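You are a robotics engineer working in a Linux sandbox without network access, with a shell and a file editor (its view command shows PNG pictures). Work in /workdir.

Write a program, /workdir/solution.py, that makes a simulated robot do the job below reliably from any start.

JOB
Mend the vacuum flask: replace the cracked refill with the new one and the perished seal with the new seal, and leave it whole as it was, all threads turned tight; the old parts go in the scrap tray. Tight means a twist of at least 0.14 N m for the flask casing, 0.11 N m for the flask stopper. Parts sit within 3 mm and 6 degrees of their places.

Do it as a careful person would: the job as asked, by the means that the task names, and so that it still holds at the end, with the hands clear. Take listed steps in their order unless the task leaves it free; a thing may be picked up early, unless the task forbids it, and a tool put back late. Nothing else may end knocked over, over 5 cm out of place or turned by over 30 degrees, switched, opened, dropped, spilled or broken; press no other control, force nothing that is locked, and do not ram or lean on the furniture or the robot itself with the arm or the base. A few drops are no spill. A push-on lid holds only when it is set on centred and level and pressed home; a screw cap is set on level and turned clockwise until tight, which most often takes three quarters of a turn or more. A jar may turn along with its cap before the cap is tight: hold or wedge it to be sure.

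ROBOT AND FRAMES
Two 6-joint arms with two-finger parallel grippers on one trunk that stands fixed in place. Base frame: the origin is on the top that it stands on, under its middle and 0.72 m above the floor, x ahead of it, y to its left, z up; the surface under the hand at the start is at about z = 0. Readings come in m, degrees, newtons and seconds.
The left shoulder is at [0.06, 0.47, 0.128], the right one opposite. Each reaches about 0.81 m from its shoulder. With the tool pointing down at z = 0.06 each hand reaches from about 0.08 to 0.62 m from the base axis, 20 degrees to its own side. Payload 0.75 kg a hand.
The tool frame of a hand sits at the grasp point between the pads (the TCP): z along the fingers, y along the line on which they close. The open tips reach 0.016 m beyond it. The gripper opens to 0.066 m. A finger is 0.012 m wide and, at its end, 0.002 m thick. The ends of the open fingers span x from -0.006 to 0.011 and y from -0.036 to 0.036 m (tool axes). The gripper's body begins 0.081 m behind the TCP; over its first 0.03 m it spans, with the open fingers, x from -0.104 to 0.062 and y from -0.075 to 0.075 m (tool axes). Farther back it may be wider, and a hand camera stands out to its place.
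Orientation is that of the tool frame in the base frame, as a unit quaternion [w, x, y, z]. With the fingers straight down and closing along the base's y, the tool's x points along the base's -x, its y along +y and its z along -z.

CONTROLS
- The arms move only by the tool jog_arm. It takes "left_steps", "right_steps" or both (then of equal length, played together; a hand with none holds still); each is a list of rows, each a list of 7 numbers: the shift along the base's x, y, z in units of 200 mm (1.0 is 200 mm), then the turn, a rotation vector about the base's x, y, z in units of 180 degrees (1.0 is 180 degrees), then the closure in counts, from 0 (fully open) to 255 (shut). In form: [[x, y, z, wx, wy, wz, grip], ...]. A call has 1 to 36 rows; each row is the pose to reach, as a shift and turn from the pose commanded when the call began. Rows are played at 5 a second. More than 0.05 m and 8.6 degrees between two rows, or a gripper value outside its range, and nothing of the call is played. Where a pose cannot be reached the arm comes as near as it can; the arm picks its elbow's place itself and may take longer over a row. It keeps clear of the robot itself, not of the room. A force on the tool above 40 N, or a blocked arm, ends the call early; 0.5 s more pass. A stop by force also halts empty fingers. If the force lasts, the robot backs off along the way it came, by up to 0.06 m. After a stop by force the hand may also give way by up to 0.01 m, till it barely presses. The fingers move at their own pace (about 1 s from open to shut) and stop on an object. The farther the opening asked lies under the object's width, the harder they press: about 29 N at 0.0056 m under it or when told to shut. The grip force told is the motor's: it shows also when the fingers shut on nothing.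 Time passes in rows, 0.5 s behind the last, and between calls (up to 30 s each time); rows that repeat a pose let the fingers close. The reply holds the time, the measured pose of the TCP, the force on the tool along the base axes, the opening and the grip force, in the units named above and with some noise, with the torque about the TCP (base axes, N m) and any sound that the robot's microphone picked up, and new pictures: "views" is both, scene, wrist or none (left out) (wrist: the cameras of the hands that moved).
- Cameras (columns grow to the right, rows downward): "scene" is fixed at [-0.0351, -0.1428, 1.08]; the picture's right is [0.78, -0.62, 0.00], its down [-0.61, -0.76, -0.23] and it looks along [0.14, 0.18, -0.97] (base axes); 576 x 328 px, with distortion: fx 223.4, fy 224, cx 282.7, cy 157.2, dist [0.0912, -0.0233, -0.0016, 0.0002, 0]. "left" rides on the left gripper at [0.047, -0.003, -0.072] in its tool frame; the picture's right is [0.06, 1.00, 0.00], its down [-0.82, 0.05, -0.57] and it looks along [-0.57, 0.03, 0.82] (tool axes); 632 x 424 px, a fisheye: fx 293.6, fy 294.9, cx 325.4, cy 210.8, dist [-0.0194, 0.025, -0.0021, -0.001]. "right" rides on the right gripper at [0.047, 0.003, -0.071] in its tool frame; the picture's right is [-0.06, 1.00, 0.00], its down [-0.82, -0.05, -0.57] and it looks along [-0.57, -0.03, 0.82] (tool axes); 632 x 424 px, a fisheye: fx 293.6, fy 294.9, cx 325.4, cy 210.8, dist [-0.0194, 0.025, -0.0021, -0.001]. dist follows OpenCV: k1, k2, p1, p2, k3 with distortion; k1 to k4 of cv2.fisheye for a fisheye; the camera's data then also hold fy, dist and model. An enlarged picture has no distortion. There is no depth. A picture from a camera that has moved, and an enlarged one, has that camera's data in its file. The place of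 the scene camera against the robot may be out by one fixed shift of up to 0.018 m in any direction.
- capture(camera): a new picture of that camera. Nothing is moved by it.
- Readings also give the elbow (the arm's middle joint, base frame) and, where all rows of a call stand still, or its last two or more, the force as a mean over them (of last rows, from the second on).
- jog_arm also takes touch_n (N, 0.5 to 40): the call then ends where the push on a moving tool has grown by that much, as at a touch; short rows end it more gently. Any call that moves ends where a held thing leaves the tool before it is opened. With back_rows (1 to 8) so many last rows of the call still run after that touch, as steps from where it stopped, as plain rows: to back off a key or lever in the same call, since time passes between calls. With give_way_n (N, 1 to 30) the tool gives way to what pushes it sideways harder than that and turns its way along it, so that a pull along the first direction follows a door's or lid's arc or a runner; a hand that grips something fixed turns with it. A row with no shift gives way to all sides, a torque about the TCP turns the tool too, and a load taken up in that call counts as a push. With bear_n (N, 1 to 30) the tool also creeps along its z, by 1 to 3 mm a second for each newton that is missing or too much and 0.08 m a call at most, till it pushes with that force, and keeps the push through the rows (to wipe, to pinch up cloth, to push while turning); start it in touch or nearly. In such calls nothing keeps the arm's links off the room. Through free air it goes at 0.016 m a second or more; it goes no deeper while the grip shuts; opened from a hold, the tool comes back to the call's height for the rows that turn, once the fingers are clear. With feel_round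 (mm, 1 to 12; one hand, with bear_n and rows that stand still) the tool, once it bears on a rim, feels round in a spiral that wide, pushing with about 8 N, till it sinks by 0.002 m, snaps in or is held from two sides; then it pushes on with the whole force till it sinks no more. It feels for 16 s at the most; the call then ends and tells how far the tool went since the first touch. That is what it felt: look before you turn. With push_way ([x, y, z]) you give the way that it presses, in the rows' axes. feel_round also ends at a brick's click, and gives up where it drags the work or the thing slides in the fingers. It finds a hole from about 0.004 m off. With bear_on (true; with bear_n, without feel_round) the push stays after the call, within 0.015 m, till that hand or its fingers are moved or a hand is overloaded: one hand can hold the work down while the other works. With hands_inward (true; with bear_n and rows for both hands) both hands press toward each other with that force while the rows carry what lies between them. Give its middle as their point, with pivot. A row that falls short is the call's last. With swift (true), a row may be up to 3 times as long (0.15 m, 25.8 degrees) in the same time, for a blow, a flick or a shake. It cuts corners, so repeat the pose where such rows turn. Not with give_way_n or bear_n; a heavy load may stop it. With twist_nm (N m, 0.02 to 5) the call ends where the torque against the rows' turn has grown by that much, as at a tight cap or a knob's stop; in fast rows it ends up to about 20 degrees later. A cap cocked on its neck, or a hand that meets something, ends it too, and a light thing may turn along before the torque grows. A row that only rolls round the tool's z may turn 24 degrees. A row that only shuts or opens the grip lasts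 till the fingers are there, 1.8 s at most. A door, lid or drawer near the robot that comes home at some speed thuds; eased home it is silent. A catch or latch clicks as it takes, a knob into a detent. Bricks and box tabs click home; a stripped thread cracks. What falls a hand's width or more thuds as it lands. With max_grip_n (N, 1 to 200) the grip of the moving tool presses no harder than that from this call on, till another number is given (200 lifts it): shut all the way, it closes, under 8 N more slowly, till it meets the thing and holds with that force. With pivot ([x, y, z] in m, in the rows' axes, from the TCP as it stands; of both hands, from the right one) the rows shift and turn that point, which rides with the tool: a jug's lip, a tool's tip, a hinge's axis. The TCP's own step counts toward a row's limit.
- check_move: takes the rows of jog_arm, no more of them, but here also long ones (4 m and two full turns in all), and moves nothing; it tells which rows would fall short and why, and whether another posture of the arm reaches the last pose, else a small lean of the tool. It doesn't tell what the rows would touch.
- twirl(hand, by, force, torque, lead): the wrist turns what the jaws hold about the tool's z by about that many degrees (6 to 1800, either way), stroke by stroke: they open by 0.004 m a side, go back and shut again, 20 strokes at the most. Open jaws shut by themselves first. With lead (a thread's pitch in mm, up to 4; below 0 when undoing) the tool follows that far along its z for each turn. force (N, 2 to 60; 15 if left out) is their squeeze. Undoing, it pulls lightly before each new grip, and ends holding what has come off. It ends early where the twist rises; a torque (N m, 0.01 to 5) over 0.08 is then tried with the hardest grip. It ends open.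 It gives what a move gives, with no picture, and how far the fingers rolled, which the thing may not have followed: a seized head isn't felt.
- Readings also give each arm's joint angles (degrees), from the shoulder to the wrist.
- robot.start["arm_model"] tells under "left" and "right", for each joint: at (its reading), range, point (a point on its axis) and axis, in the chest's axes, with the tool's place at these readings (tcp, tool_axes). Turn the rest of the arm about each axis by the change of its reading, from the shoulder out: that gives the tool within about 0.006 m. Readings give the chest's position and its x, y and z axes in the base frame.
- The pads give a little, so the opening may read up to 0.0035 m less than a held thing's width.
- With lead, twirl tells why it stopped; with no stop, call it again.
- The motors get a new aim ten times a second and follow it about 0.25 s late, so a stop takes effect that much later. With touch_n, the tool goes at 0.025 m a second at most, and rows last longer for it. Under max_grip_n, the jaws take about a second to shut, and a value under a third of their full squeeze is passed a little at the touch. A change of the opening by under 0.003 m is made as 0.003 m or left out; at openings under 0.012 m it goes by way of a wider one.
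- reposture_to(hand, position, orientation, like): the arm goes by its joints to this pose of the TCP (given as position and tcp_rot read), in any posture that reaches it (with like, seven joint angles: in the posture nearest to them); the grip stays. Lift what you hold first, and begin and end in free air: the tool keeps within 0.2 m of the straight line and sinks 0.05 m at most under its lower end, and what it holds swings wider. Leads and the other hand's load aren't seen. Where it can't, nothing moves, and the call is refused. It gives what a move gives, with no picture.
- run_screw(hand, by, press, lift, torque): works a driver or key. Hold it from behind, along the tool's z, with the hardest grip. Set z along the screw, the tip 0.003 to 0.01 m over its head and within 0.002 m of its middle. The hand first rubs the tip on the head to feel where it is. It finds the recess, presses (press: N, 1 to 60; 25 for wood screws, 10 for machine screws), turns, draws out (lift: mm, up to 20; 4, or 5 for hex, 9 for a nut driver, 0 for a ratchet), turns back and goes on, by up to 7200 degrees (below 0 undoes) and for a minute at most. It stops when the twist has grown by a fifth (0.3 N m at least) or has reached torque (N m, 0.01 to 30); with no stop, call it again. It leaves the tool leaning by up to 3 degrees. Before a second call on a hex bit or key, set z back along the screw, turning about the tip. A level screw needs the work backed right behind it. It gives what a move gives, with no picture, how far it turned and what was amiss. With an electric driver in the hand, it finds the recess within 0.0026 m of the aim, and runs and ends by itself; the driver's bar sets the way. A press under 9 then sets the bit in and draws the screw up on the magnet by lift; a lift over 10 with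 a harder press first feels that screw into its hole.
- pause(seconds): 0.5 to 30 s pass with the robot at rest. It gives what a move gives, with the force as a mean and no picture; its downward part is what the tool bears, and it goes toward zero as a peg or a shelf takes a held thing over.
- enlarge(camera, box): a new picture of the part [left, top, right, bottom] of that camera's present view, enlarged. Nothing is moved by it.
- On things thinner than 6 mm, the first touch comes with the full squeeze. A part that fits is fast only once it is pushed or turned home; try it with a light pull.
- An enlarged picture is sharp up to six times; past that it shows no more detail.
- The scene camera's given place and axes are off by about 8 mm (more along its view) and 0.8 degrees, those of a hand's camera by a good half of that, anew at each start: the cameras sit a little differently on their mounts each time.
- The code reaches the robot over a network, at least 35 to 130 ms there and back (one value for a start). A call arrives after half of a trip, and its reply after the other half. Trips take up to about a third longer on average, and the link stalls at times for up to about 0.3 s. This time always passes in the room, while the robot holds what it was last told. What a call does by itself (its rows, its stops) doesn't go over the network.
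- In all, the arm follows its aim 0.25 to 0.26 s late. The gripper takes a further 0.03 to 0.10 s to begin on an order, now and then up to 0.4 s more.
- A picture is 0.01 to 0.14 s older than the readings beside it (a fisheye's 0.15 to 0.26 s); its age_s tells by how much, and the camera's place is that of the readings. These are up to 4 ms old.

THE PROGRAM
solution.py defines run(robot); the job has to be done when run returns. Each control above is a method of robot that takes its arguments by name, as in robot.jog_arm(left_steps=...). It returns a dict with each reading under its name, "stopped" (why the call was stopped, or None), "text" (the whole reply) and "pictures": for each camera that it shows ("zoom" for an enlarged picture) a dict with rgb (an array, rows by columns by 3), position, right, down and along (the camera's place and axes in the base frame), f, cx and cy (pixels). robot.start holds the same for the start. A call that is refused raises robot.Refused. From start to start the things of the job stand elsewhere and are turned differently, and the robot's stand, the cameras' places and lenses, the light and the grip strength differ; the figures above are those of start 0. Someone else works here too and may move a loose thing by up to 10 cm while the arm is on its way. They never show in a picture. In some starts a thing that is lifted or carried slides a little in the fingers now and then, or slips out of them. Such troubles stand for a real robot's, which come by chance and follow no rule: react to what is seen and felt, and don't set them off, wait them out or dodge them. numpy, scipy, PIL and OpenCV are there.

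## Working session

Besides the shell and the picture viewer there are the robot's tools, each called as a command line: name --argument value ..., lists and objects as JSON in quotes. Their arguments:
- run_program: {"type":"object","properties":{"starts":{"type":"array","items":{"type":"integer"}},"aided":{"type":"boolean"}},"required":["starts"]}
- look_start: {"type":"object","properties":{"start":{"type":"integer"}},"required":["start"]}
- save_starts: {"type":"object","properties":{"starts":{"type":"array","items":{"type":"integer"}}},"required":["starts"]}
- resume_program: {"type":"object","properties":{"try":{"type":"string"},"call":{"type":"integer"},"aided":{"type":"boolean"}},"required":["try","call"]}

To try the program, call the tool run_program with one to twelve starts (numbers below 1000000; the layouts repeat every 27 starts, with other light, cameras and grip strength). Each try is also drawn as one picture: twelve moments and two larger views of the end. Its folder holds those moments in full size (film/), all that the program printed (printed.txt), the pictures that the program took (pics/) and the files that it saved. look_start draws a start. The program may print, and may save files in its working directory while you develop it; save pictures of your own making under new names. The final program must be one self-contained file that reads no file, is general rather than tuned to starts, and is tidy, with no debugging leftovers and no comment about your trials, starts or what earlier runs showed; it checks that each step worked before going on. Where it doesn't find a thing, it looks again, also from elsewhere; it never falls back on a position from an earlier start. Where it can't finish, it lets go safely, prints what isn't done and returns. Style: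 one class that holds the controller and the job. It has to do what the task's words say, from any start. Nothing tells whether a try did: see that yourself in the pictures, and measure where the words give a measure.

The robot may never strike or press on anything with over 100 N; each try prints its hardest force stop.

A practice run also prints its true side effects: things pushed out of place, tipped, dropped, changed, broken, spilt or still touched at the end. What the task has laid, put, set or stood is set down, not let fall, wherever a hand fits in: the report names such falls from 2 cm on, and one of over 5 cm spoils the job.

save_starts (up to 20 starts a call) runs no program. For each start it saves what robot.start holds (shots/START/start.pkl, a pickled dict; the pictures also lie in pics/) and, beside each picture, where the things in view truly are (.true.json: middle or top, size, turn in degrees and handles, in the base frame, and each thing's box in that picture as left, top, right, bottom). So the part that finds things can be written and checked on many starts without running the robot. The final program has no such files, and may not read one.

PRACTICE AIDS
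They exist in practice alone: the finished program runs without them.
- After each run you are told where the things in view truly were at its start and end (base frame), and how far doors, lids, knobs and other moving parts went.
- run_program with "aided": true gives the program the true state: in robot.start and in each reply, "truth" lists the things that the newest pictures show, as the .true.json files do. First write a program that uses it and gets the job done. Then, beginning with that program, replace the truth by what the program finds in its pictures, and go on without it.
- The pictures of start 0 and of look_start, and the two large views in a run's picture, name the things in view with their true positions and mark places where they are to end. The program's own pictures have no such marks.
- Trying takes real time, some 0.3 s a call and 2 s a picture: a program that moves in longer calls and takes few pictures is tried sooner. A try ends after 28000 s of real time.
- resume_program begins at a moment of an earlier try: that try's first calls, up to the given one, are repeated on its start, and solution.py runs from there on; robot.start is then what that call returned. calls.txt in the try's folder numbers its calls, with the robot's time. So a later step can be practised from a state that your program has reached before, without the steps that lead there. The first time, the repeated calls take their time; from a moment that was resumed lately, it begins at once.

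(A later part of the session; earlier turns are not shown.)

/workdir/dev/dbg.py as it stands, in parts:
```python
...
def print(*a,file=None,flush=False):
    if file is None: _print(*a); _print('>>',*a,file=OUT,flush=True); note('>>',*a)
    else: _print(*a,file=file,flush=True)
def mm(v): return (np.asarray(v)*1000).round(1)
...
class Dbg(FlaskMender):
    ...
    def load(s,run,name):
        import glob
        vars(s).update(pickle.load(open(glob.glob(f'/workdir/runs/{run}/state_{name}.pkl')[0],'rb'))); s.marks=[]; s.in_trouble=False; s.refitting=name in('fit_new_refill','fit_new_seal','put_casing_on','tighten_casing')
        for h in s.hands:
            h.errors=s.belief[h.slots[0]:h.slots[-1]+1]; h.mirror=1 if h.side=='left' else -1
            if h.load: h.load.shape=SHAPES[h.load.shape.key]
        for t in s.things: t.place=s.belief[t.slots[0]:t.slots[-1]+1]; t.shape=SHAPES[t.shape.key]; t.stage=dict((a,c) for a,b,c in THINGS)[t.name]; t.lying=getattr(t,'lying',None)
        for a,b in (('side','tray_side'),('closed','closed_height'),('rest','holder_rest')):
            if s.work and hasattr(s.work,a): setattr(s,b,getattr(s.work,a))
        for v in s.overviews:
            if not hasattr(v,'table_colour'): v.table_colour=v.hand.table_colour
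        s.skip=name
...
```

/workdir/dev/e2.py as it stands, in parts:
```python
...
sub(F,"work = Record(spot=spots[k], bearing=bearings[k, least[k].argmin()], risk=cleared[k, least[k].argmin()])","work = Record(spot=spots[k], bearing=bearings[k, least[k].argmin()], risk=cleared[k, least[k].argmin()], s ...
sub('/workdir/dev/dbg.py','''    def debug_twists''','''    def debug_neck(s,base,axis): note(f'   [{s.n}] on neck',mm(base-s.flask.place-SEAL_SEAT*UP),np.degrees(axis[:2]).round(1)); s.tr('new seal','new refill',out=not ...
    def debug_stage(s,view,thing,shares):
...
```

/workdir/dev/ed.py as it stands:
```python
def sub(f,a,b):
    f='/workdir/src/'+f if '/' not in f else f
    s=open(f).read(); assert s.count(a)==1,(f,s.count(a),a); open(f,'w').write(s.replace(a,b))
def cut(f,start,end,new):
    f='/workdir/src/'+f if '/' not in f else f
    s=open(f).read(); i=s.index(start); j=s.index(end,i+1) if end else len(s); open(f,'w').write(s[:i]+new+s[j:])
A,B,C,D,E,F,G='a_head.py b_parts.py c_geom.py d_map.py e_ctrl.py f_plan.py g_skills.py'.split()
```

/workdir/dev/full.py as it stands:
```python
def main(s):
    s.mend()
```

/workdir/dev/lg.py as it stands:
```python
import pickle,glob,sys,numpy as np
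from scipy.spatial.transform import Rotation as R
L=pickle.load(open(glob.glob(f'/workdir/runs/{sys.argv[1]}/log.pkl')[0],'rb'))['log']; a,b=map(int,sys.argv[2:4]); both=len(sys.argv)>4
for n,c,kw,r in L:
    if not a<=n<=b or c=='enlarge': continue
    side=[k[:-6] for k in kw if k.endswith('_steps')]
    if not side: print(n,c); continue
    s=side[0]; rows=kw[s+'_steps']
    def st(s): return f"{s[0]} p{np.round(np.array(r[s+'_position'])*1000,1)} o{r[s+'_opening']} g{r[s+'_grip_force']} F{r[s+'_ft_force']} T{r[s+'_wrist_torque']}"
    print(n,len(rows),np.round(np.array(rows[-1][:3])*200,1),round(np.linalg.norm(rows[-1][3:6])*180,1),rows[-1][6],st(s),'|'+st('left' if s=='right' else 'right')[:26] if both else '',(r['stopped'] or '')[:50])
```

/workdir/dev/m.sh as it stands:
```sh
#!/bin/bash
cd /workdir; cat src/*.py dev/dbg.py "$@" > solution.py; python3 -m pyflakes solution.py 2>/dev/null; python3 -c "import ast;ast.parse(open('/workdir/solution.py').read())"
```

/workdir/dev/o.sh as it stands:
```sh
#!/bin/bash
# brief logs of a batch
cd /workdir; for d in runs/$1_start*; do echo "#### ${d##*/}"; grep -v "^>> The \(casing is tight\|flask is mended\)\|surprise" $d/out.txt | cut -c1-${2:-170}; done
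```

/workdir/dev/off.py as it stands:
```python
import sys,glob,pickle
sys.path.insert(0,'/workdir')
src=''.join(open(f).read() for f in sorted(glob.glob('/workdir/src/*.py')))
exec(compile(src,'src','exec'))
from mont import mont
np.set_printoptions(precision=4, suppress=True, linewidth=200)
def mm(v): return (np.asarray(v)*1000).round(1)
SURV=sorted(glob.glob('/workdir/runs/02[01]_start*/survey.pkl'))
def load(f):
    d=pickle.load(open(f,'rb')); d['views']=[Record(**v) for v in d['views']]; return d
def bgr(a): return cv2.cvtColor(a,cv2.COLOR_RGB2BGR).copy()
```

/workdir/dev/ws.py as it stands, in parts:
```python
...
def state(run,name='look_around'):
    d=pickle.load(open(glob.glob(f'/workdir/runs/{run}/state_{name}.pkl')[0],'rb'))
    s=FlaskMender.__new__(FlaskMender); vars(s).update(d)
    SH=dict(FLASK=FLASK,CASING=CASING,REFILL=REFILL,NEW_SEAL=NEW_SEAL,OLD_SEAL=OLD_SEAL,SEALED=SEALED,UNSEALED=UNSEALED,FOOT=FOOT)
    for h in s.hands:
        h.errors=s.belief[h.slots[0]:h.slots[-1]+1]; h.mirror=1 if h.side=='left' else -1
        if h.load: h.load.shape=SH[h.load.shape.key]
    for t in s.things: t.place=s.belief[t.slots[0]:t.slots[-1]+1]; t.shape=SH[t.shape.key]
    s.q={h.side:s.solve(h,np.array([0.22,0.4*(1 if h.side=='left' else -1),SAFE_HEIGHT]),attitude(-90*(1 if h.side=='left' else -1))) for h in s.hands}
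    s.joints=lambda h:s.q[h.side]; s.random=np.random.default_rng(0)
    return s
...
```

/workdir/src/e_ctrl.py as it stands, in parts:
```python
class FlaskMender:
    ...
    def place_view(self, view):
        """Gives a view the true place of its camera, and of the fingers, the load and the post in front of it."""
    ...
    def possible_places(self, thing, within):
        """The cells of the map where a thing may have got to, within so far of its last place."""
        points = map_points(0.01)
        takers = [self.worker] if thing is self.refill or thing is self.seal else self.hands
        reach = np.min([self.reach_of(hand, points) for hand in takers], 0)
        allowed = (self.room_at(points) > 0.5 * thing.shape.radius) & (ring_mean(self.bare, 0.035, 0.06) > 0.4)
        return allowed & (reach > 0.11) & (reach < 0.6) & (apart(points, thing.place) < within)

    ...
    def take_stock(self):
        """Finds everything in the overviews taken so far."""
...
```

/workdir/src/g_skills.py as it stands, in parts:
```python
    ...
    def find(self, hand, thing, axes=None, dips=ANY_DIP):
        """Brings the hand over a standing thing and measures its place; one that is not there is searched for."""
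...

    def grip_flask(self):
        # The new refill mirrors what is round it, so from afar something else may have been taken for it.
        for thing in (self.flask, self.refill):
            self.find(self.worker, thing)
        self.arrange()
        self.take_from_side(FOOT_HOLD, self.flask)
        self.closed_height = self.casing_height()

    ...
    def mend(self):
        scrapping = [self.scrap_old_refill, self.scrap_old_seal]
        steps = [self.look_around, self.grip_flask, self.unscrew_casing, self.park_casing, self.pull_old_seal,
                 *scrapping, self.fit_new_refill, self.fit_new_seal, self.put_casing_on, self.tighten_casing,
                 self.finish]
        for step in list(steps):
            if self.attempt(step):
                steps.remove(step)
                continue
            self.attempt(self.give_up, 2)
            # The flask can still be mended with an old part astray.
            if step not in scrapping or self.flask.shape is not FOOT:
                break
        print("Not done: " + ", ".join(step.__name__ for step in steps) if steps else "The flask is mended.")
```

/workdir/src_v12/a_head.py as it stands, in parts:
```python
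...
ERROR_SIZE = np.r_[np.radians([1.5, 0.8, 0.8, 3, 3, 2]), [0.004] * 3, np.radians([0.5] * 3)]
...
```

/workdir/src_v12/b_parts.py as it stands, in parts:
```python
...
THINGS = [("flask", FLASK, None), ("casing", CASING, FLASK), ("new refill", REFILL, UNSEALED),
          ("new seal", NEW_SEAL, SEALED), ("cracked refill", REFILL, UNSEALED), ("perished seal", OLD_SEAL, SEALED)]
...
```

```bash
cd /workdir; cat > /tmp/e.py <<'EOF'
from ed import *
sub(E,"(reach < 0.6) &","(reach < 0.7) &")
sub(G,'''    def grip_flask(self):
        # The new refill mirrors what is round it, so from afar something else may have been taken for it.
        for thing in (self.flask, self.refill):
            self.find(self.worker, thing)
''','''    def look_closely(self):
        """The new refill mirrors what is round it, so from afar something else may have been taken for it."""
        for thing in (self.flask, self.refill):
            self.find(self.worker, thing)

    def grip_flask(self):
''')
sub(G,'''        steps = [self.look_around, self.grip_flask, self.unscrew_casing, self.park_casing, self.pull_old_seal,
                 *scrapping, self.fit_new_refill, self.fit_new_seal, self.put_casing_on, self.tighten_casing,
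                 self.finish]''','''        steps = [self.look_around, self.look_closely, self.grip_flask, self.unscrew_casing, self.park_casing,
                 self.pull_old_seal, *scrapping, self.fit_new_refill, self.fit_new_seal, self.put_casing_on,
                 self.tighten_casing, self.finish]''')
sub('/workdir/dev/dbg.py',"s.marks=[]; s.in_trouble=False;","s.marks=[]; s.obstacles=[]; s.in_trouble=False;")
sub('/workdir/dev/ws.py',"vars(s).update(d)","vars(s).update(d); s.obstacles=[]")
EOF
cd dev; python3 -c "exec(open('/tmp/e.py').read())"; cat > x51.py <<'EOF'
from ws import *
import time
for b in sys.argv[1:]:
    s=state(b); s.belief[:]=0; s.doubt=np.diag(np.r_[ERROR_SIZE, ERROR_SIZE, np.zeros(3 * len(THINGS))] ** 2)
    for t in s.things: t.standing=False
    s.tray=s.clutter=None
    for v in s.overviews: s.place_view(v)
    s.debug_fit=lambda v,t,f: f.share>0.5 and print('    fit',v.hand.side,round(f.share,2),mm(f.base)); s.debug_surprise=lambda x:print('      surprise',round(x)); s.debug_peak=lambda t,p,m:print('peak',t.name,mm(p),round(m,2))
    t=time.time(); s.take_stock(); print(b,[(t.name,mm(t.place)) for t in s.things if t.standing],time.time()-t)
EOF
python3 x51.py 092_start479
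```

```text
peak flask [125.  137.5   0. ] 0.21
    fit right 0.97 [144.9 132.4 -25. ]
      surprise 2
    fit right 0.94 [118.4 147.9   5.5]
      surprise 4
    fit right 0.91 [101.7 138.6   4.6]
      surprise 4
    fit right 0.92 [103.  136.2   0.1]
      surprise 0
    fit left 0.92 [ 93.3 121.3   8.5]
      surprise 1
    fit left 0.88 [101.8 133.4   4.5]
      surprise 1
    fit left 0.93 [101.9 137.7  -0.6]
      surprise 0
    fit left 0.83 [ 98.1 139.3   1.9]
      surprise 1
peak flask [ 82.5 110.    0. ] 0.07
peak flask [232.5 580.    0. ] 0.04
peak flask [262.5 540.    0. ] 0.03
peak flask [152.5  95.    0. ] 0.02
peak flask [ 35.  337.5   0. ] 0.01
peak new seal [207.5 227.5   0. ] 0.36
    fit right 1.0 [203.6 229.7  -4.3]
      surprise 0
    fit right 0.95 [212.1 231.6  -4.5]
      surprise 1
    fit right 0.81 [208.  228.4  -3.3]
      surprise 0
    fit right 0.95 [206.2 233.   -2.4]
      surprise 0
    fit right 0.93 [208.5 229.4  -2.4]
      surprise 0
    fit left 0.9 [207.3 232.7  -4.2]
      surprise 1
    fit left 0.94 [207.5 228.9  -3.3]
      surprise 0
    fit left 0.91 [208.2 227.7  -2.4]
      surprise 0
    fit left 1.0 [207.  230.8  -0.7]
      surprise 0
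peak new seal [-30.  377.5   0. ] 0.05
peak new seal [110.  282.5   0. ] 0.03
peak new seal [-47.5 237.5   0. ] 0.03
peak new seal [102.5 332.5   0. ] 0.02
peak new seal [-217.5  100.     0. ] 0.02
peak new refill [-135. -130.    0.] 0.26
peak new refill [ -80.  -137.5    0. ] 0.22
peak new refill [217.5 557.5   0. ] 0.2
peak new refill [ 40.  217.5   0. ] 0.18
    fit left 0.69 [  8.7 223.1  -6.2]
      surprise 19
    fit left 0.92 [ 24.4 220.6  -4.8]
      surprise 4
    fit left 0.83 [ 27.8 218.   -1.9]
      surprise 1
peak new refill [125.  647.5   0. ] 0.11
peak new refill [ 52.5 -67.5   0. ] 0.11
092_start479 [('flask', array([108.4, 136.1,   0. ])), ('new refill', array([ 28.5, 218.8,  -0. ])), ('new seal', array([215.1, 228.9,  -0. ]))] 26.59568428993225
```

```bash
cd /workdir; tail -9 runs/092_start473/more.txt | cut -c1-150; python3 dev/lg.py 092_start477 590 606 | cut -c1-170; grep "saved" runs/092_start477/more.txt | cut -c1-60
```

```text
   T flask foot [0.17, 0.047, 0.018] yaw 120.0 tilt 0 [0.0, 0.036]
   T new refill [0.17, 0.048, 0.085] yaw -176.0 tilt 0 [0.012, 0.157]
   T new seal [0.17, 0.048, 0.155] yaw -151.0 tilt 0 [0.149, 0.161]
   T flask casing [0.17, 0.047, 0.103] yaw 88.0 tilt 0 [0.024, 0.182]
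   T flask cup [0.17, 0.047, 0.179] yaw 88.0 tilt 0 [0.155, 0.203]
   T cracked refill [-0.007, -0.23, 0.027] yaw 102.0 tilt 90 [-0.001, 0.055]
   T perished seal [0.005, -0.278, 0.01] yaw 71.0 tilt 0 [0.004, 0.016]
>> The flask is mended.
| look_around 40, grip_flask 147, unscrew_casing 275, park_casing 306, pull_old_seal 369, scrap_old_refi 411, scrap_old_seal 537, fit_new_refill 645, 
590 pause
592 16 [ -26.2  274.5 -148.2] 31.6 0 l p[211.2 387.3  70.6] o0.0658 g0.0 F[0.4, -1.2, 2.1] T[0.1, 0.05, 0.0]  
593 pause
595 13 [  1.6   1.4 -12.2] 1.5 0 l p[210.8 392.   59.8] o0.0658 g0.0 F[-0.1, -0.6, 2.7] T[0.07, 0.06, -0.01]  
596 1 [  0.4  -4.8 -17.4] 1.0 0 l p[210.8 389.9  51. ] o0.0658 g0.0 F[0.7, -0.1, 2.2] T[0.01, 0.14, 0.06]  
597 1 [ 0.8 -1.9 -8.6] 0.6 0 l p[210.7 390.   50.8] o0.0658 g0.0 F[0.5, 0.2, 2.6] T[0.07, 0.11, 0.02]  
598 1 [ 0.3 -2.7 -8.5] 0.6 0 l p[210.5 390.   50.7] o0.0658 g0.0 F[1.1, 0.2, 2.6] T[0.08, 0.14, 0.04]  
599 1 [ 1.1 -2.  -8.3] 0.5 0 l p[210.4 390.1  50.6] o0.0658 g0.1 F[-0.5, -0.5, 2.5] T[0.03, 0.1, 0.02]  
600 1 [ 1.2 -2.1 -8.2] 0.5 0 l p[210.3 390.2  50.5] o0.0658 g0.2 F[0.6, 0.0, 1.2] T[0.07, 0.08, 0.04]  
601 1 [ 1.3 -2.2 -8.1] 0.5 0 l p[210.1 390.3  50.5] o0.0658 g0.0 F[1.0, 0.1, 1.6] T[0.06, 0.09, -0.01]  
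602 pause
604 2 [0. 0. 0.] 0.0 170 l p[209.6 390.1  49.4] o0.0224 g0.1 F[0.5, 0.3, 0.3] T[-0.08, -0.02, 0.0]  
605 1 [ 2.2 -1.5 -7.1] 0.5 170 l p[212.9 387.6  44.3] o0.0224 g0.0 F[0.0, -0.5, 2.4] T[0.06, 0.13, 0.03]  
606 1 [-1.7  0.6 -2. ] 0.6 170 l p[210.  388.9  40.7] o0.0224 g0.0 F[2.7, -1.2, 0.0] T[0.12, 0.09, -0.03]  
== saved look_around at call 40 t=60.8
== saved grip_flask at call 109 t=161.5
== saved unscrew_casing at call 252 t=329.9
== saved park_casing at call 282 t=362.8
== saved pull_old_seal at call 349 t=436.3
== saved scrap_old_refill at call 409 t=500.6
== saved scrap_old_seal at call 505 t=619.6
== saved fit_new_refill at call 591 t=711.7
== saved fit_new_seal at call 656 t=785.8
== saved put_casing_on at call 736 t=860.6
== saved tighten_casing at call 844 t=1005.7
== saved finish at call 882 t=1050.9
```

```bash
cd /workdir; awk 'length>120' src/*.py; cp -r src src_v13; dev/m.sh dev/full.py; python3 dev/undef.py solution.py | grep -v "unused local"; rm -f runs/092_*/log.pkl.bak
```

```text
unused globals {'os', 'time', 'with_faults', 'run', 'knock'}
unused methods {'mend', '__init__'} unknown attrs {'debug_fallen', 'debug_twists', 'debug_middle', 'debug_peak', 'debug_surprise', 'debug_stage', 'debug_clings', 'debug_slid', 'debug_rim', 'debug_load', 'debug_trouble', 'debug_fit', 'debug_neck'}
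```

run_program --starts '[479,480,481,482,483,484,485,486,487,488,489,490]' --aided true

```text
start 479: the program ran to its end; ended at 951 s after 737 calls; force stops 0; side effects: none; picture: runs/093_start479/film.png
truly, at the start (base frame, m): flask foot middle [0.1, 0.137, 0.018], turned 79.0 degrees; new refill middle [0.016, 0.228, 0.073], turned -55.0 degrees; new seal middle [0.208, 0.229, 0.006], turned 34.0 degrees; flask casing middle [0.1, 0.137, 0.103], turned 79.0 degrees; flask cup middle [0.1, 0.137, 0.179], turned 79.0 degrees; scrap tray top [0.019, -0.228, 0.004], turned 51.0 degrees
truly, at the end (base frame, m): flask foot middle [0.099, 0.139, 0.018], turned 71.0 degrees; new refill middle [0.099, 0.139, 0.085], turned -46.0 degrees; new seal middle [0.099, 0.139, 0.155], turned 12.0 degrees; flask casing middle [0.099, 0.139, 0.103], turned 57.0 degrees; flask cup middle [0.099, 0.139, 0.179], turned 57.0 degrees; cracked refill middle [0.027, -0.212, 0.028], turned 52.0 degrees; perished seal middle [-0.009, -0.261, 0.01], turned 15.0 degrees; scrap tray top [0.019, -0.228, 0.004], turned 51.0 degrees; scrap tray middle [0.019, -0.228, 0.015], turned 51.0 degrees
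Looking for the new seal.
The casing is tight at 0.56 N m.
The flask is mended.

start 480: the program ran to its end; ended at 964 s after 803 calls; force stops 0; side effects: none; picture: runs/093_start480/film.png
truly, at the start (base frame, m): flask foot middle [0.251, 0.34, 0.018], turned 60.0 degrees; new refill middle [0.01, 0.286, 0.073], turned 22.0 degrees; new seal middle [0.127, 0.203, 0.006], turned 133.0 degrees; flask casing middle [0.251, 0.34, 0.103], turned 60.0 degrees; flask cup middle [0.251, 0.34, 0.179], turned 60.0 degrees; scrap tray top [0.078, -0.233, 0.004], turned 86.0 degrees
truly, at the end (base frame, m): flask foot middle [0.253, 0.123, 0.018], turned 35.0 degrees; new refill middle [0.254, 0.122, 0.085], turned 18.0 degrees; new seal middle [0.254, 0.122, 0.155], turned 118.0 degrees; flask casing middle [0.253, 0.123, 0.103], turned 80.0 degrees; flask cup middle [0.253, 0.123, 0.179], turned 80.0 degrees; cracked refill middle [0.071, -0.253, 0.028], turned 84.0 degrees; perished seal middle [0.077, -0.2, 0.01], turned -111.0 degrees; scrap tray top [0.077, -0.232, 0.004], turned 86.0 degrees; scrap tray middle [0.077, -0.232, 0.015], turned 86.0 degrees
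The casing is tight at 0.42 N m.
The flask is mended.

start 481: the program ran to its end; ended at 998 s after 798 calls; force stops 0; side effects: none; picture: runs/093_start481/film.png
truly, at the start (base frame, m): flask foot middle [0.184, 0.281, 0.018], turned 117.0 degrees; new refill middle [0.153, 0.139, 0.073], turned 79.0 degrees; new seal middle [0.25, -0.018, 0.006], turned 161.0 degrees; flask casing middle [0.184, 0.281, 0.103], turned 117.0 degrees; flask cup middle [0.184, 0.281, 0.179], turned 117.0 degrees; scrap tray top [0.134, -0.206, 0.004], turned 54.0 degrees; scrap tray middle [0.134, -0.206, 0.015], turned 54.0 degrees
truly, at the end (base frame, m): flask foot middle [0.247, 0.249, 0.018], turned 120.0 degrees; new refill middle [0.248, 0.248, 0.085], turned 33.0 degrees; new seal middle [0.248, 0.248, 0.155], turned 88.0 degrees; flask casing middle [0.247, 0.249, 0.103], turned 141.0 degrees; flask cup middle [0.247, 0.249, 0.179], turned 141.0 degrees; cracked refill middle [0.119, -0.22, 0.028], turned -123.0 degrees; perished seal middle [0.146, -0.176, 0.01], turned 134.0 degrees; scrap tray top [0.135, -0.204, 0.004], turned 54.0 degrees; scrap tray middle [0.135, -0.204, 0.015], turned 54.0 degrees
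The casing is tight at 0.40 N m.
The flask is mended.

start 482: the program ran to its end; ended at 887 s after 707 calls; force stops 0; side effects: none; picture: runs/093_start482/film.png
truly, at the start (base frame, m): flask foot middle [0.197, 0.159, 0.018], turned 57.0 degrees; new refill middle [0.141, 0.359, 0.073], turned -89.0 degrees; new seal middle [0.207, 0.437, 0.006], turned -174.0 degrees; flask casing middle [0.197, 0.159, 0.103], turned 57.0 degrees; flask cup middle [0.197, 0.159, 0.179], turned 57.0 degrees; scrap tray top [0.123, -0.169, 0.004], turned 86.0 degrees
truly, at the end (base frame, m): flask foot middle [0.195, 0.156, 0.018], turned 57.0 degrees; new refill middle [0.195, 0.156, 0.085], turned 40.0 degrees; new seal middle [0.195, 0.156, 0.155], turned 131.0 degrees; flask casing middle [0.195, 0.156, 0.103], turned 96.0 degrees; flask cup middle [0.195, 0.156, 0.179], turned 96.0 degrees; cracked refill middle [0.121, -0.154, 0.028], turned -96.0 degrees; perished seal middle [0.115, -0.214, 0.01], turned -45.0 degrees; scrap tray top [0.125, -0.17, 0.004], turned 86.0 degrees; scrap tray middle [0.125, -0.17, 0.015], turned 86.0 degrees
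The casing is tight at 0.55 N m.
The flask is mended.

start 483: the program ran to its end; ended at 896 s after 628 calls; force stops 0; side effects: none; picture: runs/093_start483/film.png
truly, at the start (base frame, m): flask foot middle [0.119, 0.019, 0.018], turned 73.0 degrees; new refill middle [0.2, 0.045, 0.073], turned 100.0 degrees; new seal middle [0.039, 0.2, 0.006], turned 68.0 degrees; flask casing middle [0.119, 0.019, 0.103], turned 73.0 degrees; flask cup middle [0.119, 0.019, 0.179], turned 73.0 degrees; scrap tray top [0.139, -0.221, 0.004], turned 127.0 degrees; scrap tray middle [0.139, -0.221, 0.015], turned 127.0 degrees
truly, at the end (base frame, m): flask foot middle [0.261, 0.166, 0.018], turned -86.0 degrees; new refill middle [0.123, 0.133, 0.024], turned 41.0 degrees; new seal middle [0.039, 0.2, 0.006], turned 68.0 degrees; flask casing middle [0.188, 0.251, 0.079], turned 134.0 degrees; flask cup middle [0.188, 0.251, 0.155], turned 134.0 degrees; cracked refill middle [0.149, -0.23, 0.028], turned 125.0 degrees; perished seal middle [0.117, -0.186, 0.01], turned -24.0 degrees; scrap tray top [0.139, -0.221, 0.004], turned 126.0 degrees; scrap tray middle [0.139, -0.221, 0.015], turned 126.0 degrees
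Looking for the flask.
fit_new_refill: stopped in row 5 (left hand): the held thing left the tool; the commanded pose is now the measured one
The new refill has left the left hand.
Looking for the new refill.
fit_new_refill: the fallen new refill is no longer in its place
Looking for the new refill.
fit_new_refill: the fallen new refill is no longer in its place
Looking for the new refill.
fit_new_refill: the fallen new refill is no longer in its place
Not done: fit_new_refill, fit_new_seal, put_casing_on, tighten_casing, finish

start 484: the program ran to its end; ended at 1067 s after 871 calls; force stops 0; side effects: none; picture: runs/093_start484/film.png
truly, at the start (base frame, m): flask foot middle [0.106, 0.041, 0.018], turned -106.0 degrees; new refill middle [0.01, -0.212, 0.073], turned -87.0 degrees; new seal middle [0.208, -0.288, 0.006], turned 116.0 degrees; flask casing middle [0.106, 0.041, 0.103], turned -106.0 degrees; flask cup middle [0.106, 0.041, 0.179], turned -106.0 degrees; scrap tray top [0.077, 0.259, 0.004], turned -93.0 degrees; leaflet middle [0.369, 0.32, 0.133], turned -81.0 degrees; carton of flask cups middle [0.54, -0.5, 0.045], turned -85.0 degrees; mug middle [0.55, -0.27, 0.048], turned 110.0 degrees; scrap tray middle [0.077, 0.259, 0.015], turned -93.0 degrees
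truly, at the end (base frame, m): flask foot middle [0.197, -0.063, 0.018], turned -119.0 degrees; new refill middle [0.197, -0.063, 0.085], turned -86.0 degrees; new seal middle [0.197, -0.062, 0.155], turned 85.0 degrees; flask casing middle [0.197, -0.063, 0.103], turned -100.0 degrees; flask cup middle [0.197, -0.063, 0.179], turned -100.0 degrees; cracked refill middle [0.086, 0.275, 0.027], turned -93.0 degrees; perished seal middle [0.081, 0.22, 0.01], turned 34.0 degrees; scrap tray top [0.078, 0.257, 0.004], turned -93.0 degrees; leaflet middle [0.369, 0.32, 0.133], turned -81.0 degrees; scrap tray middle [0.078, 0.257, 0.015], turned -93.0 degrees
Looking for the perished seal.
The casing is tight at 0.40 N m.
The flask is mended.

start 485: the program ran to its end; ended at 936 s after 737 calls; force stops 0; side effects: none; picture: runs/093_start485/film.png
truly, at the start (base frame, m): flask foot middle [0.12, -0.087, 0.018], turned -41.0 degrees; new refill middle [0.046, -0.239, 0.073], turned -75.0 degrees; new seal middle [-0.004, -0.168, 0.006], turned -165.0 degrees; flask casing middle [0.12, -0.087, 0.103], turned -41.0 degrees; flask cup middle [0.12, -0.087, 0.179], turned -41.0 degrees; scrap tray top [0.15, 0.188, 0.004], turned -68.0 degrees; leaflet middle [0.458, 0.014, 0.133], turned -92.0 degrees; mug middle [0.55, -0.37, 0.048], turned 110.0 degrees
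truly, at the end (base frame, m): flask foot middle [0.12, -0.086, 0.018], turned -38.0 degrees; new refill middle [0.12, -0.085, 0.085], turned -95.0 degrees; new seal middle [0.12, -0.085, 0.155], turned 131.0 degrees; flask casing middle [0.12, -0.086, 0.103], turned -10.0 degrees; flask cup middle [0.12, -0.086, 0.179], turned -10.0 degrees; cracked refill middle [0.16, 0.174, 0.028], turned -66.0 degrees; perished seal middle [0.138, 0.226, 0.01], turned -30.0 degrees; scrap tray top [0.15, 0.187, 0.004], turned -68.0 degrees; scrap tray middle [0.15, 0.187, 0.015], turned -68.0 degrees; mug middle [0.55, -0.37, 0.048], turned 110.0 degrees
scrap_old_seal: stopped in row 8 (left hand): the held thing left the tool; the commanded pose is now the measured one
The perished seal has left the left hand.
Looking for the perished seal.
The casing is tight at 0.62 N m.
The flask is mended.

start 486: the program ran to its end; ended at 930 s after 749 calls; force stops 0; side effects: none; picture: runs/093_start486/film.png
truly, at the start (base frame, m): flask foot middle [0.109, -0.063, 0.018], turned -128.0 degrees; new refill middle [0.13, -0.18, 0.073], turned 154.0 degrees; new seal middle [-0.007, -0.247, 0.006], turned 104.0 degrees; flask casing middle [0.109, -0.063, 0.103], turned -128.0 degrees; flask cup middle [0.109, -0.063, 0.179], turned -128.0 degrees; scrap tray top [0.128, 0.215, 0.004], turned -118.0 degrees; mug middle [0.55, -0.37, 0.048], turned 110.0 degrees; leaflet middle [0.479, 0.143, 0.133], turned -79.0 degrees; scrap tray middle [0.128, 0.215, 0.015], turned -118.0 degrees
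truly, at the end (base frame, m): flask foot middle [0.107, -0.06, 0.018], turned -126.0 degrees; new refill middle [0.107, -0.06, 0.085], turned 109.0 degrees; flask casing middle [0.107, -0.06, 0.103], turned -110.0 degrees; flask cup middle [0.107, -0.06, 0.179], turned -110.0 degrees; cracked refill middle [0.141, 0.237, 0.028], turned -117.0 degrees; perished seal middle [0.11, 0.196, 0.01], turned -144.0 degrees; scrap tray top [0.127, 0.215, 0.004], turned -118.0 degrees; scrap tray middle [0.127, 0.215, 0.015], turned -118.0 degrees; leaflet middle [0.479, 0.143, 0.133], turned -79.0 degrees
The casing is tight at 0.51 N m.
The flask is mended.

start 487: the program ran to its end; ended at 980 s after 740 calls; force stops 0; side effects: none; picture: runs/093_start487/film.png
truly, at the start (base frame, m): flask foot middle [0.257, -0.37, 0.018], turned -112.0 degrees; new refill middle [0.07, -0.238, 0.073], turned -73.0 degrees; new seal middle [-0.005, -0.322, 0.006], turned 68.0 degrees; flask casing middle [0.257, -0.37, 0.103], turned -112.0 degrees; flask cup middle [0.257, -0.37, 0.179], turned -112.0 degrees; scrap tray top [0.102, 0.197, 0.004], turned -97.0 degrees; mug middle [0.55, -0.37, 0.048], turned 110.0 degrees; carton of flask cups middle [0.54, -0.6, 0.045], turned -85.0 degrees; leaflet middle [0.351, 0.18, 0.133], turned -86.0 degrees
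truly, at the end (base frame, m): flask foot middle [0.19, -0.139, 0.018], turned -68.0 degrees; new refill middle [0.19, -0.139, 0.085], turned -111.0 degrees; new seal middle [0.19, -0.139, 0.155], turned 85.0 degrees; flask casing middle [0.19, -0.139, 0.103], turned -28.0 degrees; flask cup middle [0.19, -0.139, 0.179], turned -28.0 degrees; cracked refill middle [0.107, 0.177, 0.028], turned -97.0 degrees; perished seal middle [0.114, 0.236, 0.01], turned 9.0 degrees; scrap tray top [0.102, 0.196, 0.004], turned -97.0 degrees; leaflet middle [0.351, 0.18, 0.133], turned -86.0 degrees; scrap tray middle [0.102, 0.196, 0.015], turned -97.0 degrees
The casing is tight at 0.50 N m.
The flask is mended.

start 488: the program ran to its end; ended at 1057 s after 811 calls; force stops 0; side effects: none; picture: runs/093_start488/film.png
truly, at the start (base frame, m): flask foot middle [0.086, 0.119, 0.018], turned 61.0 degrees; new refill middle [-0.003, 0.104, 0.073], turned 82.0 degrees; new seal middle [0.122, 0.237, 0.006], turned 69.0 degrees; flask casing middle [0.086, 0.119, 0.103], turned 61.0 degrees; flask cup middle [0.086, 0.119, 0.179], turned 61.0 degrees; scrap tray top [0.054, -0.236, 0.004], turned 77.0 degrees
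truly, at the end (base frame, m): flask foot middle [0.155, 0.044, 0.018], turned 98.0 degrees; new refill middle [0.155, 0.044, 0.085], turned -111.0 degrees; flask casing middle [0.155, 0.044, 0.103], turned 131.0 degrees; flask cup middle [0.155, 0.044, 0.179], turned 131.0 degrees; cracked refill middle [0.058, -0.218, 0.028], turned 77.0 degrees; perished seal middle [0.046, -0.274, 0.01], turned 52.0 degrees; scrap tray top [0.054, -0.236, 0.004], turned 77.0 degrees; scrap tray middle [0.054, -0.236, 0.015], turned 77.0 degrees
Looking for the new refill.
The casing is tight at 0.62 N m.
The flask is mended.

start 489: the program ran to its end; ended at 964 s after 764 calls; force stops 0; side effects: none; picture: runs/093_start489/film.png
truly, at the start (base frame, m): flask foot middle [0.034, -0.152, 0.018], turned -109.0 degrees; new refill middle [-0.021, -0.317, 0.073], turned 58.0 degrees; new seal middle [0.13, -0.303, 0.006], turned 87.0 degrees; flask casing middle [0.034, -0.152, 0.103], turned -109.0 degrees; flask cup middle [0.034, -0.152, 0.179], turned -109.0 degrees; scrap tray top [0.072, 0.179, 0.004], turned -82.0 degrees; leaflet middle [0.381, 0.264, 0.133], turned -79.0 degrees; mug middle [0.55, -0.37, 0.048], turned 110.0 degrees; carton of flask cups middle [0.54, -0.6, 0.045], turned -85.0 degrees
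truly, at the end (base frame, m): flask foot middle [0.208, -0.146, 0.018], turned -137.0 degrees; new refill middle [0.208, -0.146, 0.085], turned 74.0 degrees; new seal middle [0.208, -0.146, 0.155], turned 139.0 degrees; flask casing middle [0.208, -0.146, 0.103], turned -134.0 degrees; flask cup middle [0.208, -0.146, 0.179], turned -134.0 degrees; cracked refill middle [0.075, 0.202, 0.028], turned -79.0 degrees; perished seal middle [0.086, 0.148, 0.01], turned -44.0 degrees; scrap tray top [0.072, 0.181, 0.004], turned -82.0 degrees; leaflet middle [0.381, 0.264, 0.133], turned -79.0 degrees; scrap tray middle [0.072, 0.181, 0.015], turned -82.0 degrees; mug middle [0.55, -0.37, 0.048], turned 110.0 degrees
Looking for the scrap tray.
The casing is tight at 0.51 N m.
The flask is mended.

start 490: the program ran to its end; ended at 1137 s after 898 calls; force stops 0; side effects: none; picture: runs/093_start490/film.png
truly, at the start (base frame, m): flask foot middle [0.182, -0.051, 0.018], turned -148.0 degrees; new refill middle [0.051, -0.205, 0.073], turned 9.0 degrees; new seal middle [0.023, -0.279, 0.006], turned -79.0 degrees; flask casing middle [0.182, -0.051, 0.103], turned -148.0 degrees; flask cup middle [0.182, -0.051, 0.179], turned -148.0 degrees; scrap tray top [0.089, 0.186, 0.004], turned -82.0 degrees; leaflet middle [0.339, 0.221, 0.133], turned -92.0 degrees; mug middle [0.55, -0.27, 0.048], turned 110.0 degrees
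truly, at the end (base frame, m): flask foot middle [0.23, -0.172, 0.018], turned 178.0 degrees; new refill middle [0.23, -0.172, 0.085], turned 41.0 degrees; flask casing middle [0.23, -0.172, 0.103], turned -105.0 degrees; flask cup middle [0.23, -0.172, 0.179], turned -105.0 degrees; cracked refill middle [0.098, 0.159, 0.028], turned 96.0 degrees; perished seal middle [0.09, 0.222, 0.01], turned 16.0 degrees; scrap tray top [0.09, 0.186, 0.004], turned -82.0 degrees; leaflet middle [0.339, 0.221, 0.133], turned -92.0 degrees; scrap tray middle [0.09, 0.186, 0.015], turned -82.0 degrees; carton of flask cups middle [0.54, -0.5, 0.045], turned -85.0 degrees
fit_new_refill: the new refill can't be seen over the foot
fit_new_refill: the new refill can't be seen over the foot
The casing is tight at 0.68 N m.
The flask is mended.
```

```bash
cd /workdir; dev/o.sh 093 170 | grep -v "stage new refill\|travel ended off\|^| look\|REFUSED"; for r in 486 488 490; do grep "T new seal" runs/093_start$r/more.txt | tail -1; done
```

```text
#### 093_start479
   ~~ [507] new seal moved [0.208, 0.229, 0.006] [0.219, 0.313, 0.006] tilt 0
   [508] fit l NEW_SEAL 0.00 off [-0.   0.3  0. ] tilt [-0. -0.]
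   [508] fit l NEW_SEAL 0.00 off [ -6.1 -25.1   2.8] tilt [0.  1.5]
>> Looking for the new seal.
#### 093_start480
   [362] slid? REFILL best 0.84 0.77 1.54 off [  2.3  -0.  -12.6] swing 1
#### 093_start481
   [323] route left gap 2 to [174.5 310.7 131.5]
   [502] route left gap 4 to [239.5 248.3  65.8]
   [503] route left gap 4 to [239.5 248.3  65.8]
#### 093_start482
   [364] rim missing 11 of 122
#### 093_start483
   ~~ [440] flask foot moved [0.262, 0.152, 0.018] [0.241, 0.149, 0.018] tilt 0
   ~~ [441] flask foot moved [0.241, 0.149, 0.018] [0.18, 0.142, 0.018] tilt 0
   [442] fit l FOOT 0.00 off [ 0.2 -0.2  0.1] tilt [-0.1  0. ]
   [442] fit l FOOT 0.03 off [10.4 -1.   3.6] tilt [-0.5  0.7]
>> Looking for the flask.
   !! [531] jog_arm ['stopped in row 5 (left hand): the held thing left the tool; the commanded pose is now the measured one']
>> fit_new_refill: stopped in row 5 (left hand): the held thing left the tool; the commanded pose is now the measured one
   [531] at play < follow < travel < travel < bring < fit_new_refill
>> The new refill has left the left hand.
>> Looking for the new refill.
   [554] fallen [(np.float64(0.59), [114.0, 124.0, 24.0], 131), (np.float64(0.82), [121.0, 130.0, 24.0], 130), (np.float64(0.61), [120.0, 132.0, 24.0], -51), (np.float64(
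   [557] fallen [(np.float64(0.78), [125.0, 132.0, 24.0], 132)]
   [563] fallen [(np.float64(0.16), [114.0, 144.0, 24.0], 133)]
>> fit_new_refill: the fallen new refill is no longer in its place
   [563] at pick_fallen < find < arrange < take_hold < fetch < fit_new_refill
>> Looking for the new refill.
   [583] fallen [(np.float64(0.72), [122.0, 133.0, 24.0], 130), (np.float64(0.59), [129.0, 126.0, 24.0], -47), (np.float64(0.72), [116.0, 127.0, 24.0], 131), (np.float64(
   [586] fallen [(np.float64(0.14), [122.0, 138.0, 24.0], 129)]
>> fit_new_refill: the fallen new refill is no longer in its place
   [586] at pick_fallen < find < arrange < take_hold < fetch < fit_new_refill
>> Looking for the new refill.
   [604] fallen [(np.float64(0.72), [122.0, 135.0, 24.0], 130), (np.float64(0.58), [129.0, 126.0, 24.0], -46), (np.float64(0.77), [121.0, 129.0, 24.0], 131), (np.float64(
   [607] fallen [(np.float64(0.54), [121.0, 134.0, 24.0], 131)]
   [616] fallen [(np.float64(0.17), [114.0, 144.0, 24.0], 134)]
>> fit_new_refill: the fallen new refill is no longer in its place
   [616] at pick_fallen < find < arrange < take_hold < fetch < fit_new_refill
>> Not done: fit_new_refill, fit_new_seal, put_casing_on, tighten_casing, finish
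#### 093_start484
   ~~ [425] perished seal moved [0.324, -0.045, 0.006] [0.381, -0.114, 0.006] tilt 0
   [426] fit l OLD_SEAL 0.00 off [-6.6 -0.2 -1.2] tilt [ 0.4 -0.1]
   [426] fit l OLD_SEAL 0.00 off [14.5 -0.3  0.7] tilt [-0.7  0.9]
>> Looking for the perished seal.
   peak perished seal [ 212.5 -210.     0. ] 0.08
   peak perished seal [ 257.5 -287.5    0. ] 0.06
   peak perished seal [487.5  15.    0. ] 0.06
#### 093_start485
   !! [360] jog_arm ['stopped in row 8 (left hand): the held thing left the tool; the commanded pose is now the measured one']
>> scrap_old_seal: stopped in row 8 (left hand): the held thing left the tool; the commanded pose is now the measured one
   [360] at play < follow < travel < travel < over_tray < lay_in_tray < scrap_old_seal
>> The perished seal has left the left hand.
>> Looking for the perished seal.
   [476] slid? REFILL best 0.80 0.75 1.51 off [ -1.7  -1.8 -15.8] swing 0
#### 093_start486
#### 093_start487
   [335] slid? REFILL best 0.87 0.78 1.57 off [  0.6   2.4 -44.5] swing 0
#### 093_start488
   [46] fit l REFILL 0.17 off [-5.   8.6  0.9] tilt [-0.4 -0.5]
   [46] fit l REFILL 0.19 off [-4.3  9.8 -4.9] tilt [-0.4 -1.6]
>> Looking for the new refill.
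   [371] slid? REFILL best 0.81 0.77 1.50 off [ -1.1  -3.4 -26. ] swing 1
   [440] rim missing 9 of 74
   [646] slid? CASING best 0.90 0.89 1.78 off [-0.6  1.  -9.8] swing 0
#### 093_start489
   [407] rim missing 19 of 76
>> Looking for the scrap tray.
#### 093_start490
   [547] load l sees REFILL 0.65 0.70 off [ 0.9 -2.  -1.6] tilt [-0.3  0.3] was [ 0.  -0.1]
   [547] load l sees REFILL 0.23 0.00 off [ 10.2 -23.8  -6.9] tilt [-3.4  9.1] was [ 0.  -0.1]
>> fit_new_refill: the new refill can't be seen over the foot
   [547] at lower_on_foot < fit_new_refill
   [561] load l sees REFILL 0.62 0.67 off [ 0.9 -1.8 -1.9] tilt [0.2 0.3] was [ 0.4 -0.2]
   [561] load l sees REFILL 0.41 0.67 off [  5.1 -13.8   6.6] tilt [-1.5 -0.3] was [ 0.4 -0.2]
>> fit_new_refill: the new refill can't be seen over the foot
   [561] at lower_on_foot < fit_new_refill
   [570] load l sees REFILL 0.68 0.87 off [ 1.1 -3.1 -0.4] tilt [-0.4  1.6] was [-0.1 -0.1]
   [574] load l sees REFILL 0.65 0.80 off [-0.3  1.2 -1.2] tilt [ 0.4 -1.7] was [ 0.2 -0.3]
   T new seal [0.107, -0.06, 0.155] yaw 20.0 tilt 0 [0.149, 0.161]
   T new seal [0.155, 0.044, 0.155] yaw 9.0 tilt 0 [0.149, 0.161]
   T new seal [0.23, -0.172, 0.155] yaw -62.0 tilt 0 [0.149, 0.161]
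```

```bash
cd /workdir; ls runs/093_start483/pics | grep -v json | tail -22 | tr '\n' ' '; cat dev/mont.py; grep -n "def match_fallen" -A22 src/c_geom.py; sed -n '/^def outline/,/^def match_fallen/p' src/c_geom.py
```

```text
506_zoom.png 520_zoom.png 542_zoom.png 546_zoom.png 549_zoom.png 558_zoom.png 561_zoom.png 566_zoom.png 596_left.png 599_left.png 602_left.png 605_zoom.png 611_zoom.png 626_left.png 629_left.png 632_left.png 635_zoom.png 648_left.png 651_left.png 654_left.png 657_zoom.png 667_zoom.png 254:def match_fallen(view, shape, middle, axis):
255-    """Fits a round part that lies on its side, with its middle at a known height."""
256-    found = match(view, shape, middle - axis * shape.height / 2, axis, loosely(0.008, 4))
257-    ray = found.base + found.axis * shape.height / 2 - view.eye
258-    depth = (middle[2] - view.eye[2]) / ray[2]
259-    return Record(middle=view.eye + ray * depth, axis=unit(found.axis * [1, 1, 0]), share=found.share - abs(depth - 1))
260-
261-
262-def match_held(view, shape, point, axes, base, axis):
263-    """Fits a part in the fingers, however it has slid between the pads and swung about them.
264-
265-    The pinch is at that point with those axes; the part's base and axis were last seen so in the tool's axes.
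266-    """
267-    image, guesses = smoothed(view.rgb, 1.2), []
268-    reach, above = 0.004 if shape.aside.any() else 0.6 * shape.radius, shape.height + base @ axis
269-    moves = grid(np.linspace(-reach, reach, 25), np.arange(-0.01, 0.01, 0.001)).reshape(-1, 3)[:, :2]
270-    for swing in axes @ about(1, np.radians(np.r_[-96:-30:4, -30:30:2, 30:97:4])):
271-        way = swing @ axis
272-        shifts = moves @ [np.cross(axes[:, 1], way), way]
273-        for slide in np.arange(min(0, shape.grip + base @ axis) + 0.005, max(above, 0.006), 0.02):
274-            start = point + swing @ base - slide * way
275-            points, tangents = outline(view, shape, start, way, 32)
276-            if len(points) > 10:
def outline(view, shape, base, axis, count=64):
    """Points and tangents of the rims and flanks of a round part, where the camera can see them."""
    u, v = across(axis)
    eye = view.eye - base
    facing = np.arctan2(eye @ v, eye @ u)
    angles = facing + (np.arange(count) + 0.5) * 2 * np.pi / count
    spokes = np.outer(np.cos(angles), u) + np.outer(np.sin(angles), v)
    points = [radius * spokes + z * axis for radius, z in shape.rims]
    tangents = [np.cross(axis, spokes)] * len(points)
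    for radius, low, high in shape.flanks:
        heights = np.arange(low + 0.001, high, 0.002)
        half = np.arccos(min(1.0, radius / np.hypot(eye @ u, eye @ v)))
        for angle in (facing - half, facing + half) if half > 0.3 else ():
            points.append(radius * (np.cos(angle) * u + np.sin(angle) * v) + np.outer(heights, axis))
            tangents.append(np.tile(axis, (len(heights), 1)))
    points, tangents = np.vstack(points), np.vstack(tangents)
    way = np.r_[np.arange(0.001, 0.02, 0.001), np.arange(0.02, 0.22, 0.002)]
    rays = points[:, None] + unit(eye - points)[:, None] * way[:, None]
    z = rays @ axis
    radii, heights = np.array(shape.profile).T
    inside = np.hypot(rays @ u, rays @ v) < np.interp(z, heights, radii) - 0.0005
    covered = (inside & (z > heights[0] + 0.0005) & (z < heights[-1] - 0.0005)).any(1)
    seen = ~covered & in_sight(view, points + base)
    return points[seen] + base, tangents[seen]


def match_roughly(view, shape, base, axis, doubt):
    """Tries many poses round a guess and narrows down on the one whose outline lies on edges."""
    random, image = np.random.default_rng(0), smoothed(view.rgb, 1.5)
    points, tangents = outline(view, shape, base, axis, 40)
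    if len(points) < 10:
        return base, axis
    normals, top, root = edge_frames(view, points, tangents)[1], base + axis * shape.height, np.linalg.cholesky(doubt)
    pixel_spread = view.focal[0] * np.sqrt(np.diag(doubt)[:3].max()) / np.linalg.norm(top - view.eye)
    best = np.zeros((1, 6))
    for width, share in ((12, 1.2), (7, 0.6), (4, 0.3), (2.5, 0.12)):
        step = normals * max(1.5, min(width, 0.6 * share * pixel_spread))
        tries = best[random.integers(len(best), size=900)] + random.normal(size=(900, 6)) * share
        tries[:len(best)] = best
        moves = tries @ root.T
        pixels = project(view, points + moves[:, None, :3] + np.cross(moves[:, None, 3:], points - top))
        contrast = np.linalg.norm(sample(image, pixels + step) - sample(image, pixels - step), axis=-1)
        best = tries[np.argsort(0.001 * (tries ** 2).sum(1) - np.minimum(contrast, 0.2).mean(1))[:12]]
    move = root @ best[0]
    axis = turned(move[3:]) @ axis
    return top + move[:3] - axis * shape.height, axis


def match(view, shape, base, axis, doubt):
    """Fits a round part to a picture, from a guess of its base and axis.

    The doubt of the guess, and that of the result, is a covariance of the part's top
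    and of a small turn about it. The shares tell how much of the outline, and of the rims, lies on edges.
    """
    base, axis = match_roughly(view, shape, base, axis, doubt)
    image, damping = smoothed(view.rgb, 0.8), np.linalg.inv(doubt)
    for reach in (6, 4, 3, 2, 2):
        points, tangents = outline(view, shape, base, axis)
        if len(points) < 20:
            return Record(base=base, axis=axis, share=0.0, rim_share=0.0)
        pixels, normals, along = edge_frames(view, points, tangents)
        miss, contrast = nearest_edges(image, pixels, normals, along, reach)
        top, found = base + axis * shape.height, contrast > 0.025
        slide = np.stack([((project(view, points + 1e-5 * e) - pixels) * normals).sum(1) for e in np.eye(3)], 1) / 1e-5
        effect, step = np.hstack([slide, np.cross(points - top, slide)]), np.zeros(6)
        for _ in range(6):
            weight = found / (1 + ((miss - effect @ step) / max(0.6, reach / 4)) ** 2)
            knowledge = effect.T @ (effect * weight[:, None]) / 4
            step = np.linalg.solve(knowledge + damping, effect.T @ (miss * weight) / 4)
        axis = turned(step[3:]) @ axis
        base = top + step[:3] - axis * shape.height
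    ray = top - view.eye
    depth = ray * (0.00015 + 0.2 * np.linalg.norm(ray) / view.focal[0]) / shape.radius
    doubt = np.linalg.inv(knowledge + 0.01 * damping) + loosely(0.0002, 0.17)
    doubt[:3, :3] += np.outer(depth, depth)
    slack = np.maximum(1.2, 0.0003 * np.linalg.norm(slide, axis=1))
    on_edge, rims = found & (np.abs(miss - effect @ step) < slack), np.abs(tangents @ axis) < 0.5
    return Record(base=base, axis=axis, top=base + axis * shape.height, doubt=doubt,
                  share=on_edge.mean(), rim_share=on_edge[rims].sum() / max(rims.sum(), 8))


def match_fallen(view, shape, middle, axis):cat: dev/mont.py: No such file or directory
```

```bash
cd /workdir; cat mont.py; python3 - <<'EOF'
import cv2,numpy as np
fs=['runs/093_start483/pics/%s.png'%n for n in ('605_zoom','611_zoom','635_zoom','657_zoom','667_zoom')]+['runs/093_start490/fit%03d.jpg'%n for n in (570,574)]+['runs/093_start488/fit046.jpg']
ims=[]
for f in fs:
    im=cv2.imread(f); k=450/max(im.shape[:2]); im=cv2.resize(im,None,fx=k,fy=k); o=np.zeros((450,450,3),np.uint8); o[:im.shape[0],:im.shape[1]]=im; ims.append(o)
cv2.imwrite('v/a.png',np.vstack([np.hstack(ims[:4]),np.hstack(ims[4:])]))
EOF
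```

```text
import sys, cv2, numpy as np
def mont(paths, cols, out, scale=1.0, labels=None):
    ims=[cv2.imread(p) if isinstance(p,str) else p for p in paths]
    h=max(i.shape[0] for i in ims); w=max(i.shape[1] for i in ims)
    rows=(len(ims)+cols-1)//cols
    M=np.zeros((rows*h,cols*w,3),np.uint8)
    for k,i in enumerate(ims):
        i=i.copy()
        lab=labels[k] if labels else (paths[k][-28:] if isinstance(paths[k],str) else str(k))
        cv2.putText(i,str(lab),(4,14),0,0.45,(0,255,255),1)
        M[(k//cols)*h:(k//cols)*h+i.shape[0],(k%cols)*w:(k%cols)*w+i.shape[1]]=i
    if scale!=1: M=cv2.resize(M,None,fx=scale,fy=scale,interpolation=cv2.INTER_AREA)
    cv2.imwrite(out,M)
if __name__=='__main__':
    mont(sys.argv[3:],int(sys.argv[2]),sys.argv[1])
def plot(panels,out,W=1300,H=130):
    cols=[(0,0,0),(0,0,255),(0,160,0),(255,0,0),(200,0,200),(0,160,200)]; ims=[]
    for title,series in panels:
        im=np.full((H,W,3),255,np.uint8); lo=min(np.min(s) for s in series); hi=max(np.max(s) for s in series)+1e-9
        y0=int(H-8-(0-lo)/(hi-lo)*(H-16)); cv2.line(im,(0,y0),(W,y0),(200,200,200),1)
        for s,c in zip(series,cols):
            pts=np.stack([np.linspace(60,W-5,len(s)),H-8-(np.array(s)-lo)/(hi-lo)*(H-16)],1).astype(np.int32)
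            cv2.polylines(im,[pts],False,c,1,cv2.LINE_AA)
            for p in pts: cv2.circle(im,tuple(map(int,p)),2,c,-1)
        for t,y in((f'{hi:.2f}',12),(title,H//2),(f'{lo:.2f}',H-4)): cv2.putText(im,t,(2,y),0,0.4,(0,0,0),1)
        im[-1]=0; ims.append(im)
    cv2.imwrite(out,np.vstack(ims))
```

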